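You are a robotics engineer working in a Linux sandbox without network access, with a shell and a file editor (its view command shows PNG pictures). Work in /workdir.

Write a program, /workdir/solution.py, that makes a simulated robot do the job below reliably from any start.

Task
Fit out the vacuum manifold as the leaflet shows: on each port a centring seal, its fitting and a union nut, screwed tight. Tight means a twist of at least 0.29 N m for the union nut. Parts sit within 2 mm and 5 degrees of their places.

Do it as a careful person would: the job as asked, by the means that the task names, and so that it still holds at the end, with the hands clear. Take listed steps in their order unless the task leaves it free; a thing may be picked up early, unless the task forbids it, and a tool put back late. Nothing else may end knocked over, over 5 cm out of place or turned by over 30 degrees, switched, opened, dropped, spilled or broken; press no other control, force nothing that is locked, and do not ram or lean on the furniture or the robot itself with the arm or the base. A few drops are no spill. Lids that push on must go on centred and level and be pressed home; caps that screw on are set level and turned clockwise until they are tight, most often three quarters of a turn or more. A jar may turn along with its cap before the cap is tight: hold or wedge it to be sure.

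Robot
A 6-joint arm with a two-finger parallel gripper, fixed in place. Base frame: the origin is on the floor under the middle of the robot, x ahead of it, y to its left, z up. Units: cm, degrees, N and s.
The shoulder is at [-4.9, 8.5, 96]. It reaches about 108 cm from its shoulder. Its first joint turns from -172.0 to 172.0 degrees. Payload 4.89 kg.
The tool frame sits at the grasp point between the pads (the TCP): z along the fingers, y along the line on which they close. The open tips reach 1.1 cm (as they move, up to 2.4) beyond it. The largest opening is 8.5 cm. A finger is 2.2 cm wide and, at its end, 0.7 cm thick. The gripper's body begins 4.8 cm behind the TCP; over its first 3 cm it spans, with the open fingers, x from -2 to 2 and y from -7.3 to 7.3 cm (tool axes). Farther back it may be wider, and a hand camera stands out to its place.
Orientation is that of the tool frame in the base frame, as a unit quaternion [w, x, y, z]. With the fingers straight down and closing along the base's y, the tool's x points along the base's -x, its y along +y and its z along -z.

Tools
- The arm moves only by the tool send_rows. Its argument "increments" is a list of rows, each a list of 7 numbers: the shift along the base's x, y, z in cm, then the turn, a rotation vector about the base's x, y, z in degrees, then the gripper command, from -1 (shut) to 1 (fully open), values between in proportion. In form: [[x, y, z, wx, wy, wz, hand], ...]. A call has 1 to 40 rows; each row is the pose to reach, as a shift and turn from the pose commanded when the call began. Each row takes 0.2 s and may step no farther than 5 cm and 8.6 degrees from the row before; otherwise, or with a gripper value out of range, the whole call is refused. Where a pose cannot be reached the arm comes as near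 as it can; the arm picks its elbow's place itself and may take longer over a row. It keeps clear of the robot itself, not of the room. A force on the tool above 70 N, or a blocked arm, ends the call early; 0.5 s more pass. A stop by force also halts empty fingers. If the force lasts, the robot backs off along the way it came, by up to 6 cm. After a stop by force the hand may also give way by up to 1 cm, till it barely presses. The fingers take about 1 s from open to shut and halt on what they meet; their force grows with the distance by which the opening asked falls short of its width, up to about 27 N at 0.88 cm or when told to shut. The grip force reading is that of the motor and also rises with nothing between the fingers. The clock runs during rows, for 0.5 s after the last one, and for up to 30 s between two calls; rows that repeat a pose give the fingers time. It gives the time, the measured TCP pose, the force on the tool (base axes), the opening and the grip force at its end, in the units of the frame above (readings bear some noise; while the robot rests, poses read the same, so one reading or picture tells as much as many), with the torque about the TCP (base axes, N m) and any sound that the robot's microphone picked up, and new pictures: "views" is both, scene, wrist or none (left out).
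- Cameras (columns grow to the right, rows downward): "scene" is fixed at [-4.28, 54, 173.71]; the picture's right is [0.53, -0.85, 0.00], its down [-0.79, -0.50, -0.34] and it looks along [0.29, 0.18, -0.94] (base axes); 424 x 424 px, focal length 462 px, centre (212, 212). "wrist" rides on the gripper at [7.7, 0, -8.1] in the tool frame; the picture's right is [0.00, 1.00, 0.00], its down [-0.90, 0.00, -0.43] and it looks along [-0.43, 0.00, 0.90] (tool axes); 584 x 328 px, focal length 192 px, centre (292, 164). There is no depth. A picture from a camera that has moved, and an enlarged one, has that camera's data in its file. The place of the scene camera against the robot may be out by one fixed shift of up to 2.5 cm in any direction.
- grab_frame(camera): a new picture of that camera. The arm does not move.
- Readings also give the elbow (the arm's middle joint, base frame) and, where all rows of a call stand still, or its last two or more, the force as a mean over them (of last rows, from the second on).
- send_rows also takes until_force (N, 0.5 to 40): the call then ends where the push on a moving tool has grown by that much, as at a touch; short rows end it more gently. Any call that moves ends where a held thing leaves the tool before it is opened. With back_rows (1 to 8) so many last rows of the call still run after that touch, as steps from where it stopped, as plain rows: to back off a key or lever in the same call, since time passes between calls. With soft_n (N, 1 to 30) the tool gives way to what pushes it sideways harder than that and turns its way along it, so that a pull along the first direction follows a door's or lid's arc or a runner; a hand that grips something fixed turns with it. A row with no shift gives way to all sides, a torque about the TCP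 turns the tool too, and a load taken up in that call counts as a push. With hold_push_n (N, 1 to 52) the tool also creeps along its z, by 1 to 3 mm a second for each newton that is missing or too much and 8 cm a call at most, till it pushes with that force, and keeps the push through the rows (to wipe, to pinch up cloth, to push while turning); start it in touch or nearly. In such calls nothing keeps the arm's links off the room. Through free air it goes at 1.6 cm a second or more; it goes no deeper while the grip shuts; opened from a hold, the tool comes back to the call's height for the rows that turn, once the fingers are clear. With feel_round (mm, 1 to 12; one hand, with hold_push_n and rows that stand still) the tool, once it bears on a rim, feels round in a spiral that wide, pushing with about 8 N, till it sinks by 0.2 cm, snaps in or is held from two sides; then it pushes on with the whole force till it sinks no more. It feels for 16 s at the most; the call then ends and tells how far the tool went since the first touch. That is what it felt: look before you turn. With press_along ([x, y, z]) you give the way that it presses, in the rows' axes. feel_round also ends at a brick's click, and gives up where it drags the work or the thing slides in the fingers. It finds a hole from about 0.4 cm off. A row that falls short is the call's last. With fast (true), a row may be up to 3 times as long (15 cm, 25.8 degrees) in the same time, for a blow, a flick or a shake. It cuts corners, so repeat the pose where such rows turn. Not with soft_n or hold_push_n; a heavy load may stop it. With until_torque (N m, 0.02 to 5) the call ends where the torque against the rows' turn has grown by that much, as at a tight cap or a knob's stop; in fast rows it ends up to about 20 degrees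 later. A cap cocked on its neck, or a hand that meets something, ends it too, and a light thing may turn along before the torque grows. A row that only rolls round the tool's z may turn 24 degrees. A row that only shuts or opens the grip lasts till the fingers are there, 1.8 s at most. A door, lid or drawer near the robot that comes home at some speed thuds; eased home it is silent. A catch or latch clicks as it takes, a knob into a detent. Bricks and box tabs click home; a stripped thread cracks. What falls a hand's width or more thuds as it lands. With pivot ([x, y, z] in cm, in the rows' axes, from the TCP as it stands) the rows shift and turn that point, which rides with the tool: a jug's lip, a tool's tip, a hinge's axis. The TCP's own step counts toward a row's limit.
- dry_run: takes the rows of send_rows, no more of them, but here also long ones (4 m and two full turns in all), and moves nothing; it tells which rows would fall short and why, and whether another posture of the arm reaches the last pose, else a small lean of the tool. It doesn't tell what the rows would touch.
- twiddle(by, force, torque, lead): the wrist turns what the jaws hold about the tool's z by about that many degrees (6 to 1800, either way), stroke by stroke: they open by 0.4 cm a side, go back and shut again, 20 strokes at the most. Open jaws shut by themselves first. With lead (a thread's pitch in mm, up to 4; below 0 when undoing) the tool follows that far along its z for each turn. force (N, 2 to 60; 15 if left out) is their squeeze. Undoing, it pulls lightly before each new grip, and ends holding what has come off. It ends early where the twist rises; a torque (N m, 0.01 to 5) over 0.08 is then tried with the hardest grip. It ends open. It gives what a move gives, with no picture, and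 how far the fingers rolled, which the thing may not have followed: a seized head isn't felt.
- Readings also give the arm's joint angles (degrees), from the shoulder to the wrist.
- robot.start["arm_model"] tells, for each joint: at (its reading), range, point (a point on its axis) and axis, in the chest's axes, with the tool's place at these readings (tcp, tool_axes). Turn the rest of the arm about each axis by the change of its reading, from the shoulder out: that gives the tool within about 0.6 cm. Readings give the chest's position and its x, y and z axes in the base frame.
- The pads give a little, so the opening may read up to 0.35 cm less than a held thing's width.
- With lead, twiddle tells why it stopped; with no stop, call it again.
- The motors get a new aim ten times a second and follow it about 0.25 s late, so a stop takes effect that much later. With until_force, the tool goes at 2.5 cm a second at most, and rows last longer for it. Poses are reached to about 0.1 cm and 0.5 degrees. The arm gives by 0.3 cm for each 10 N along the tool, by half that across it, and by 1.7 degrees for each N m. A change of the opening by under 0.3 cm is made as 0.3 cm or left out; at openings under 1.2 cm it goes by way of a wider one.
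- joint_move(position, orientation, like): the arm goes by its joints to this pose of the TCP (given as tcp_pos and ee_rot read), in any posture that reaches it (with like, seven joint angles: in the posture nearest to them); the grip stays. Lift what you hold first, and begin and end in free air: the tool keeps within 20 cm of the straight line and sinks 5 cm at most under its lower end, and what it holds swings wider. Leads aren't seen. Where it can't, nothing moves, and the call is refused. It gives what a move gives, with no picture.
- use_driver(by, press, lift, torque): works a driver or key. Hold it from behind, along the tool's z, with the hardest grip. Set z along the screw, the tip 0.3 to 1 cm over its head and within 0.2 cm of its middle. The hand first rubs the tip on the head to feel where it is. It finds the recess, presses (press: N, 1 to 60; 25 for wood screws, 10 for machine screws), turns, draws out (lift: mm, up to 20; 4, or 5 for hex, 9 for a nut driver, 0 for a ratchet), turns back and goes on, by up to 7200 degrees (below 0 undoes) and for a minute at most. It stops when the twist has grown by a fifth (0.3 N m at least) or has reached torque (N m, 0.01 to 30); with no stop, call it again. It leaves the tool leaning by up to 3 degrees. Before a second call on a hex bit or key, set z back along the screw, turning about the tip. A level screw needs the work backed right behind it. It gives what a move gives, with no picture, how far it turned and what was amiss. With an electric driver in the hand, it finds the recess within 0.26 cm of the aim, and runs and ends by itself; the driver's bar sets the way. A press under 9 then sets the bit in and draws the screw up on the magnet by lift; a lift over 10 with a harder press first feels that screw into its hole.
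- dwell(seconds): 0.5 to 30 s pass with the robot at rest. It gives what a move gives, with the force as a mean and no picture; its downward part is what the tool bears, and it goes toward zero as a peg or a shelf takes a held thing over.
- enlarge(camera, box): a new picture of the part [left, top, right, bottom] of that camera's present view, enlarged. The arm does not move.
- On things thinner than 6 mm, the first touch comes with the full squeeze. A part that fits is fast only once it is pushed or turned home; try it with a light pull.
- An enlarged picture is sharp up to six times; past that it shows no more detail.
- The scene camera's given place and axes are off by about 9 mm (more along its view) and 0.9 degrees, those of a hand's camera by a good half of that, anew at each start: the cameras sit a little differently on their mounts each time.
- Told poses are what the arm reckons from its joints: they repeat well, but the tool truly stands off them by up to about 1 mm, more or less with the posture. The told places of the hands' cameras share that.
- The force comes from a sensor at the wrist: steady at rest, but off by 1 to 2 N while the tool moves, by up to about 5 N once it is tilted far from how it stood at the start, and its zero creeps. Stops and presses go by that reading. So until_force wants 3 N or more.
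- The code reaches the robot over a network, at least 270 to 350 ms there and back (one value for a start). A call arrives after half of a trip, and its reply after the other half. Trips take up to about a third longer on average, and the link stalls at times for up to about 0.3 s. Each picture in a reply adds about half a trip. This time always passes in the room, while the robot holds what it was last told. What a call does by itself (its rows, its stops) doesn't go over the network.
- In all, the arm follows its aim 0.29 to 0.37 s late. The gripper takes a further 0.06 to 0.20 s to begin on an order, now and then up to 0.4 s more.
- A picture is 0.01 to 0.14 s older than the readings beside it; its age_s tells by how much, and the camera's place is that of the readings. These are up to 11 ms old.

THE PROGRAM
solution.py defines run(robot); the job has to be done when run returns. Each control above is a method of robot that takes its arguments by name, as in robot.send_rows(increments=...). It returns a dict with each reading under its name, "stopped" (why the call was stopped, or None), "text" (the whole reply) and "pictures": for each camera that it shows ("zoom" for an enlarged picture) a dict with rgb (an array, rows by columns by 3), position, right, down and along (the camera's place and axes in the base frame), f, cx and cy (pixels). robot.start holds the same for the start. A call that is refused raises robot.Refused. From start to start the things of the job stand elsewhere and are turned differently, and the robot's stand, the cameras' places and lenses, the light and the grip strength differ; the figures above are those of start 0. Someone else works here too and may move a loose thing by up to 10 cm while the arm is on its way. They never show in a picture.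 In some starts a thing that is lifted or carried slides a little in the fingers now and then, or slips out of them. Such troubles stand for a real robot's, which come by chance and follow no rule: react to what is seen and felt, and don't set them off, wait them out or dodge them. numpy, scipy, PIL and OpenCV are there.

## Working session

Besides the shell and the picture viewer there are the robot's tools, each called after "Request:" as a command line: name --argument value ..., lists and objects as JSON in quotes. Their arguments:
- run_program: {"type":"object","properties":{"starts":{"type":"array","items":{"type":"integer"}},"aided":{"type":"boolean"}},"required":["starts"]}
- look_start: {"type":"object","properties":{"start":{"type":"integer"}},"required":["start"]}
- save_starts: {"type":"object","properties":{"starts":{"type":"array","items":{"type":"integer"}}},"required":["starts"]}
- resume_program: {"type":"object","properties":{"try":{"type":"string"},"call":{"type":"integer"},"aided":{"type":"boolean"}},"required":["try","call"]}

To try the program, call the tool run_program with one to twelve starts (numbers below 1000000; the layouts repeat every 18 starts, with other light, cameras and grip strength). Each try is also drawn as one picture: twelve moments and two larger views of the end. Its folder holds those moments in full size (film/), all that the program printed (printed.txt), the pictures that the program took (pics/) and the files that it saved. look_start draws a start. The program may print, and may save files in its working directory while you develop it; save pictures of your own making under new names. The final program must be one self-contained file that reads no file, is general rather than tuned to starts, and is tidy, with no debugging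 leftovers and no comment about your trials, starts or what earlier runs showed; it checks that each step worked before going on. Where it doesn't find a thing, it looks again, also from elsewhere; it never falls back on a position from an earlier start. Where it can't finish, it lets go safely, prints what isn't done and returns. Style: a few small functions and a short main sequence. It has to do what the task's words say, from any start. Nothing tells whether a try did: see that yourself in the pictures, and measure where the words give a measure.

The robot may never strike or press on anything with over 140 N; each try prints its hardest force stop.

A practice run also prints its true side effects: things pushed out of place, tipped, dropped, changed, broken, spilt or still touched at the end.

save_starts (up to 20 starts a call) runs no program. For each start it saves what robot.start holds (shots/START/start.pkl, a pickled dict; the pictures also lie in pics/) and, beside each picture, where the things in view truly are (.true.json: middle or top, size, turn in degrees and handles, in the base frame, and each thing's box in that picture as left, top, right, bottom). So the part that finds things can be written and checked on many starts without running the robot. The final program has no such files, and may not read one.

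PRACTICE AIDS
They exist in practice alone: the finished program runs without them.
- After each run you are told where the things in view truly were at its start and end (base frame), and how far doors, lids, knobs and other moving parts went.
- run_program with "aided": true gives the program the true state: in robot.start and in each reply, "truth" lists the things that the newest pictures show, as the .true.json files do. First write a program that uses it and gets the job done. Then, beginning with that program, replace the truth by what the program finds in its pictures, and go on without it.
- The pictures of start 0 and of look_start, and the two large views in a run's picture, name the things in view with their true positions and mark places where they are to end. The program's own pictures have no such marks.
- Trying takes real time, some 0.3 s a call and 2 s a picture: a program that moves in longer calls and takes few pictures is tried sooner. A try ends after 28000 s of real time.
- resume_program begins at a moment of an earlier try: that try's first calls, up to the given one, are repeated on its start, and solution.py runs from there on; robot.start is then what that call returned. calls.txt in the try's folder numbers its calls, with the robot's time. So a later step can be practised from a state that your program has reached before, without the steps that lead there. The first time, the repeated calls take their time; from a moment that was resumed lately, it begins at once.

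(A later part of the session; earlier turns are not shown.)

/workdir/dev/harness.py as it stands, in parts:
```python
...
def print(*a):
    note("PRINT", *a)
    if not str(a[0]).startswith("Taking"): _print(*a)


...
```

View /workdir/runs/027_start105/film.png

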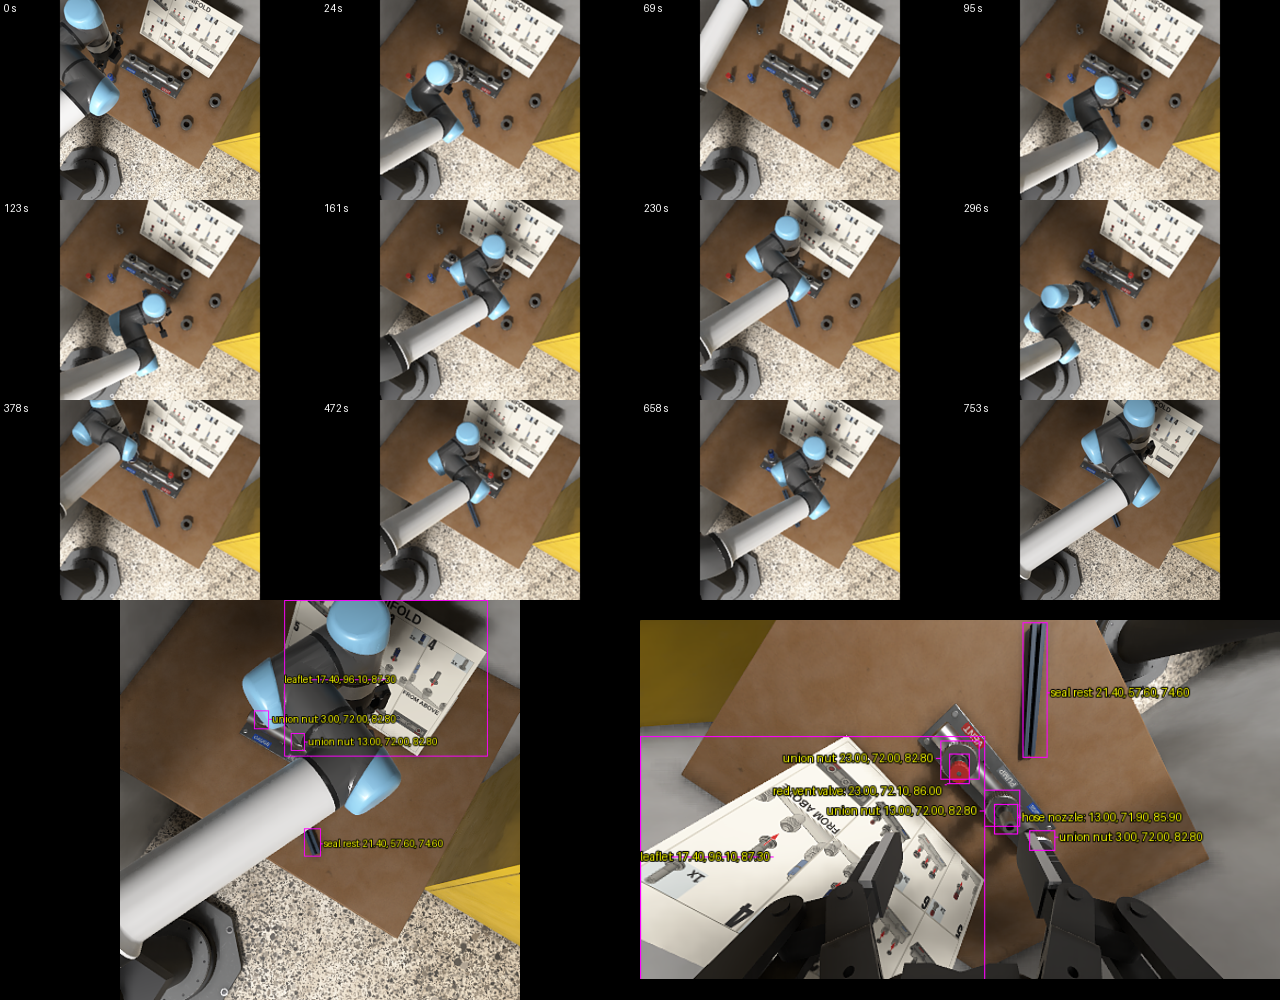

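```bash
cd /workdir && wc -l solution.py && python -c "import ast;ast.parse(open('solution.py').read());print('parses')" && grep -nE "open\(|pickle|truth|\.save|imwrite|imread|note\(" solution.py | head; ls -la --time-style=full-iso solution.py; ls runs | tail -12; ls runs/027_start105 runs/027_start105/film; ls runs/027_start105/pics | grep png | tail -12; cat runs/027_start105/printed.txt | tail -20
```

```text
1222 solution.py
parses
-rw-r--r-- 1 agent agent 57079 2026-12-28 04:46:41.795412840 +0000 solution.py
026_start66
026_start69
027_start100
027_start101
027_start102
027_start103
027_start104
027_start105
027_start106
027_start107
027_start108
027_start109
runs/027_start105:
calls.txt
film
film.png
pics
printed.txt
solution.py

runs/027_start105/film:
00_0s.png
01_24s.png
02_69s.png
03_95s.png
04_123s.png
05_161s.png
06_230s.png
07_296s.png
08_378s.png
09_472s.png
10_658s.png
11_753s.png
191_zoom.png
242_zoom.png
245_zoom.png
252_zoom.png
255_zoom.png
259_zoom.png
310_zoom.png
313_zoom.png
319_zoom.png
323_zoom.png
326_zoom.png
374_zoom.png
The manifold is fitted out.
```

```bash
cd /workdir && for d in runs/027_start*; do echo "== $d"; cat $d/printed.txt | tail -12; done
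```

```text
== runs/027_start100
Taking stock again: stopped in row 5: the held thing left the tool; the commanded pose is now the measured one.
Taking stock again: the hose nozzle is no longer where it was.
The manifold is fitted out.
== runs/027_start101
The manifold is fitted out.
== runs/027_start102
Taking stock again: the red vent valve does not sit as it should.
Taking stock again: the fingers missed the red vent valve.
The manifold is fitted out.
== runs/027_start103
Taking stock again: stopped in row 10: the held thing left the tool; the commanded pose is now the measured one.
Taking stock again: the centring seal slid in the fingers.
Taking stock again: the centring seal is no longer where it was.
The manifold is fitted out.
== runs/027_start104
The manifold is fitted out.
== runs/027_start105
The manifold is fitted out.
== runs/027_start106
Taking stock again: stopped in row 9: the held thing left the tool; the commanded pose is now the measured one.
The manifold is fitted out.
== runs/027_start107
The manifold is fitted out.
== runs/027_start108
Taking stock again: stopped in row 8: the held thing left the tool; the commanded pose is now the measured one.
The manifold is fitted out.
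== runs/027_start109
The manifold is fitted out.
```

```bash
cd /workdir && cmp solution.py runs/027_start105/solution.py && echo "same as tested"; tail -15 runs/027_start105/calls.txt | cut -c1-200; ls runs/027_start105/pics | grep png | sort -V | tail -20
```

```text
same as tested
313 731.5 s send_rows
314 732.9 s send_rows
315 735.0 s send_rows
316 736.4 s send_rows
317 737.8 s send_rows
318 739.3 s send_rows
319 740.7 s send_rows
320 742.1 s send_rows
321 743.4 s send_rows
322 744.8 s send_rows
323 746.1 s send_rows
324 748.2 s send_rows
325 749.8 s send_rows
326 750.1 s enlarge
327 752.4 s send_rows
154_zoom.png
158_zoom.png
166_zoom.png
169_zoom.png
173_zoom.png
176_zoom.png
184_zoom.png
188_zoom.png
191_zoom.png
242_zoom.png
245_zoom.png
252_zoom.png
255_zoom.png
259_zoom.png
310_zoom.png
313_zoom.png
319_zoom.png
323_zoom.png
326_zoom.png
374_zoom.png
```

View /workdir/runs/027_start105/film/11_753s.png

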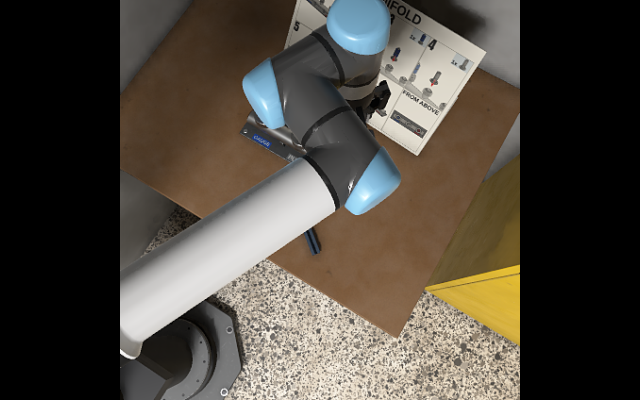

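View /workdir/runs/027_start105/pics/374_zoom.png

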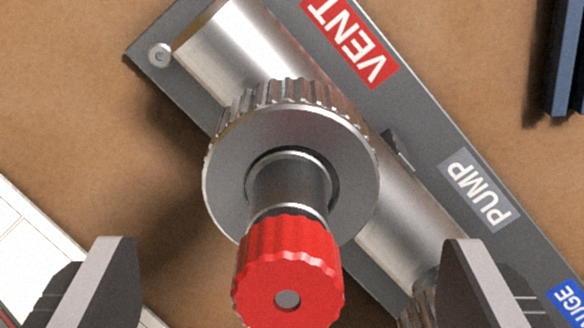

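View /workdir/runs/027_start105/film.png

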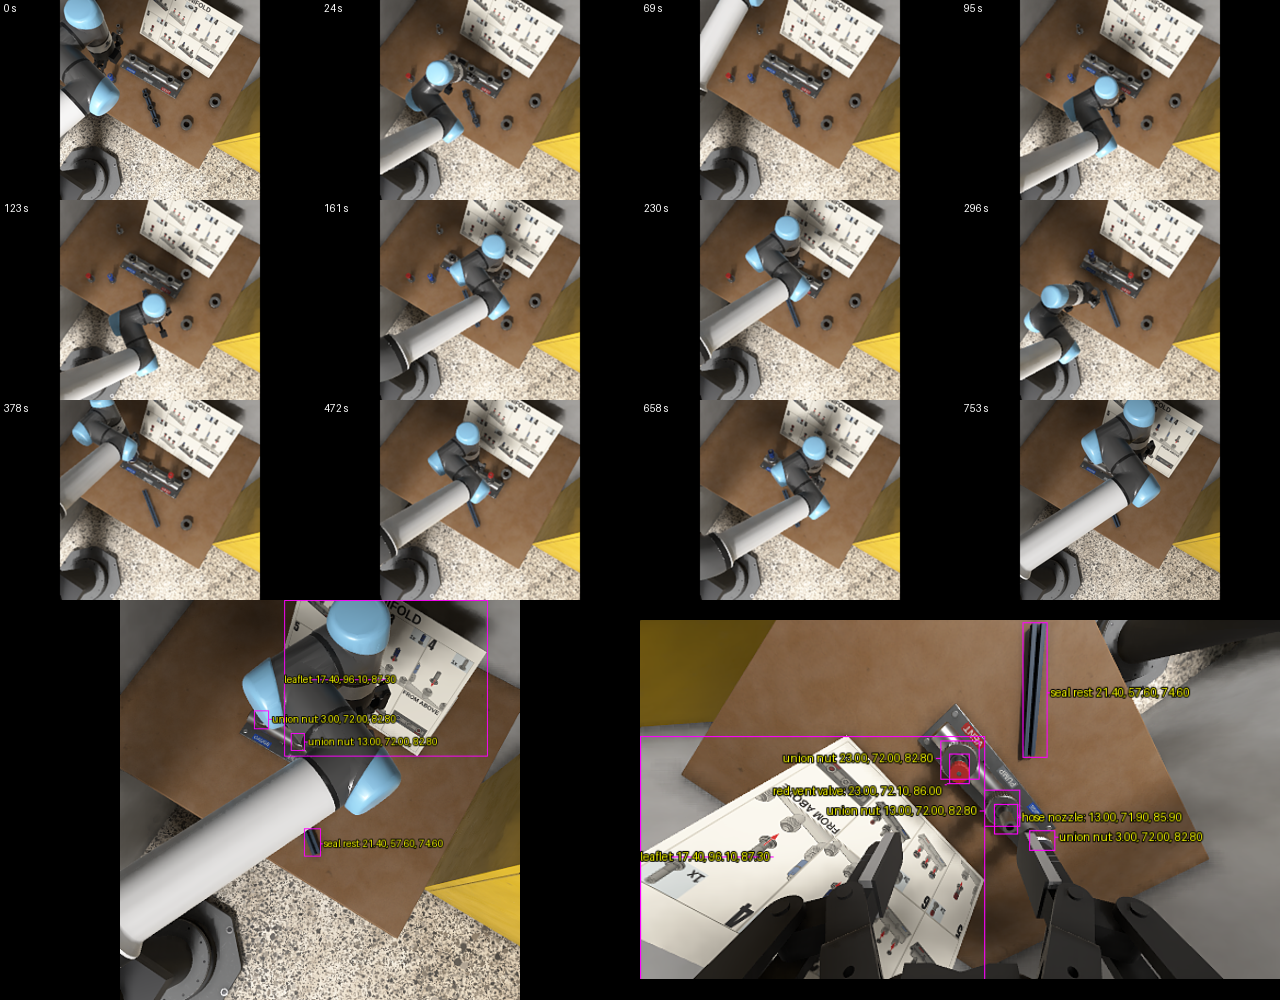

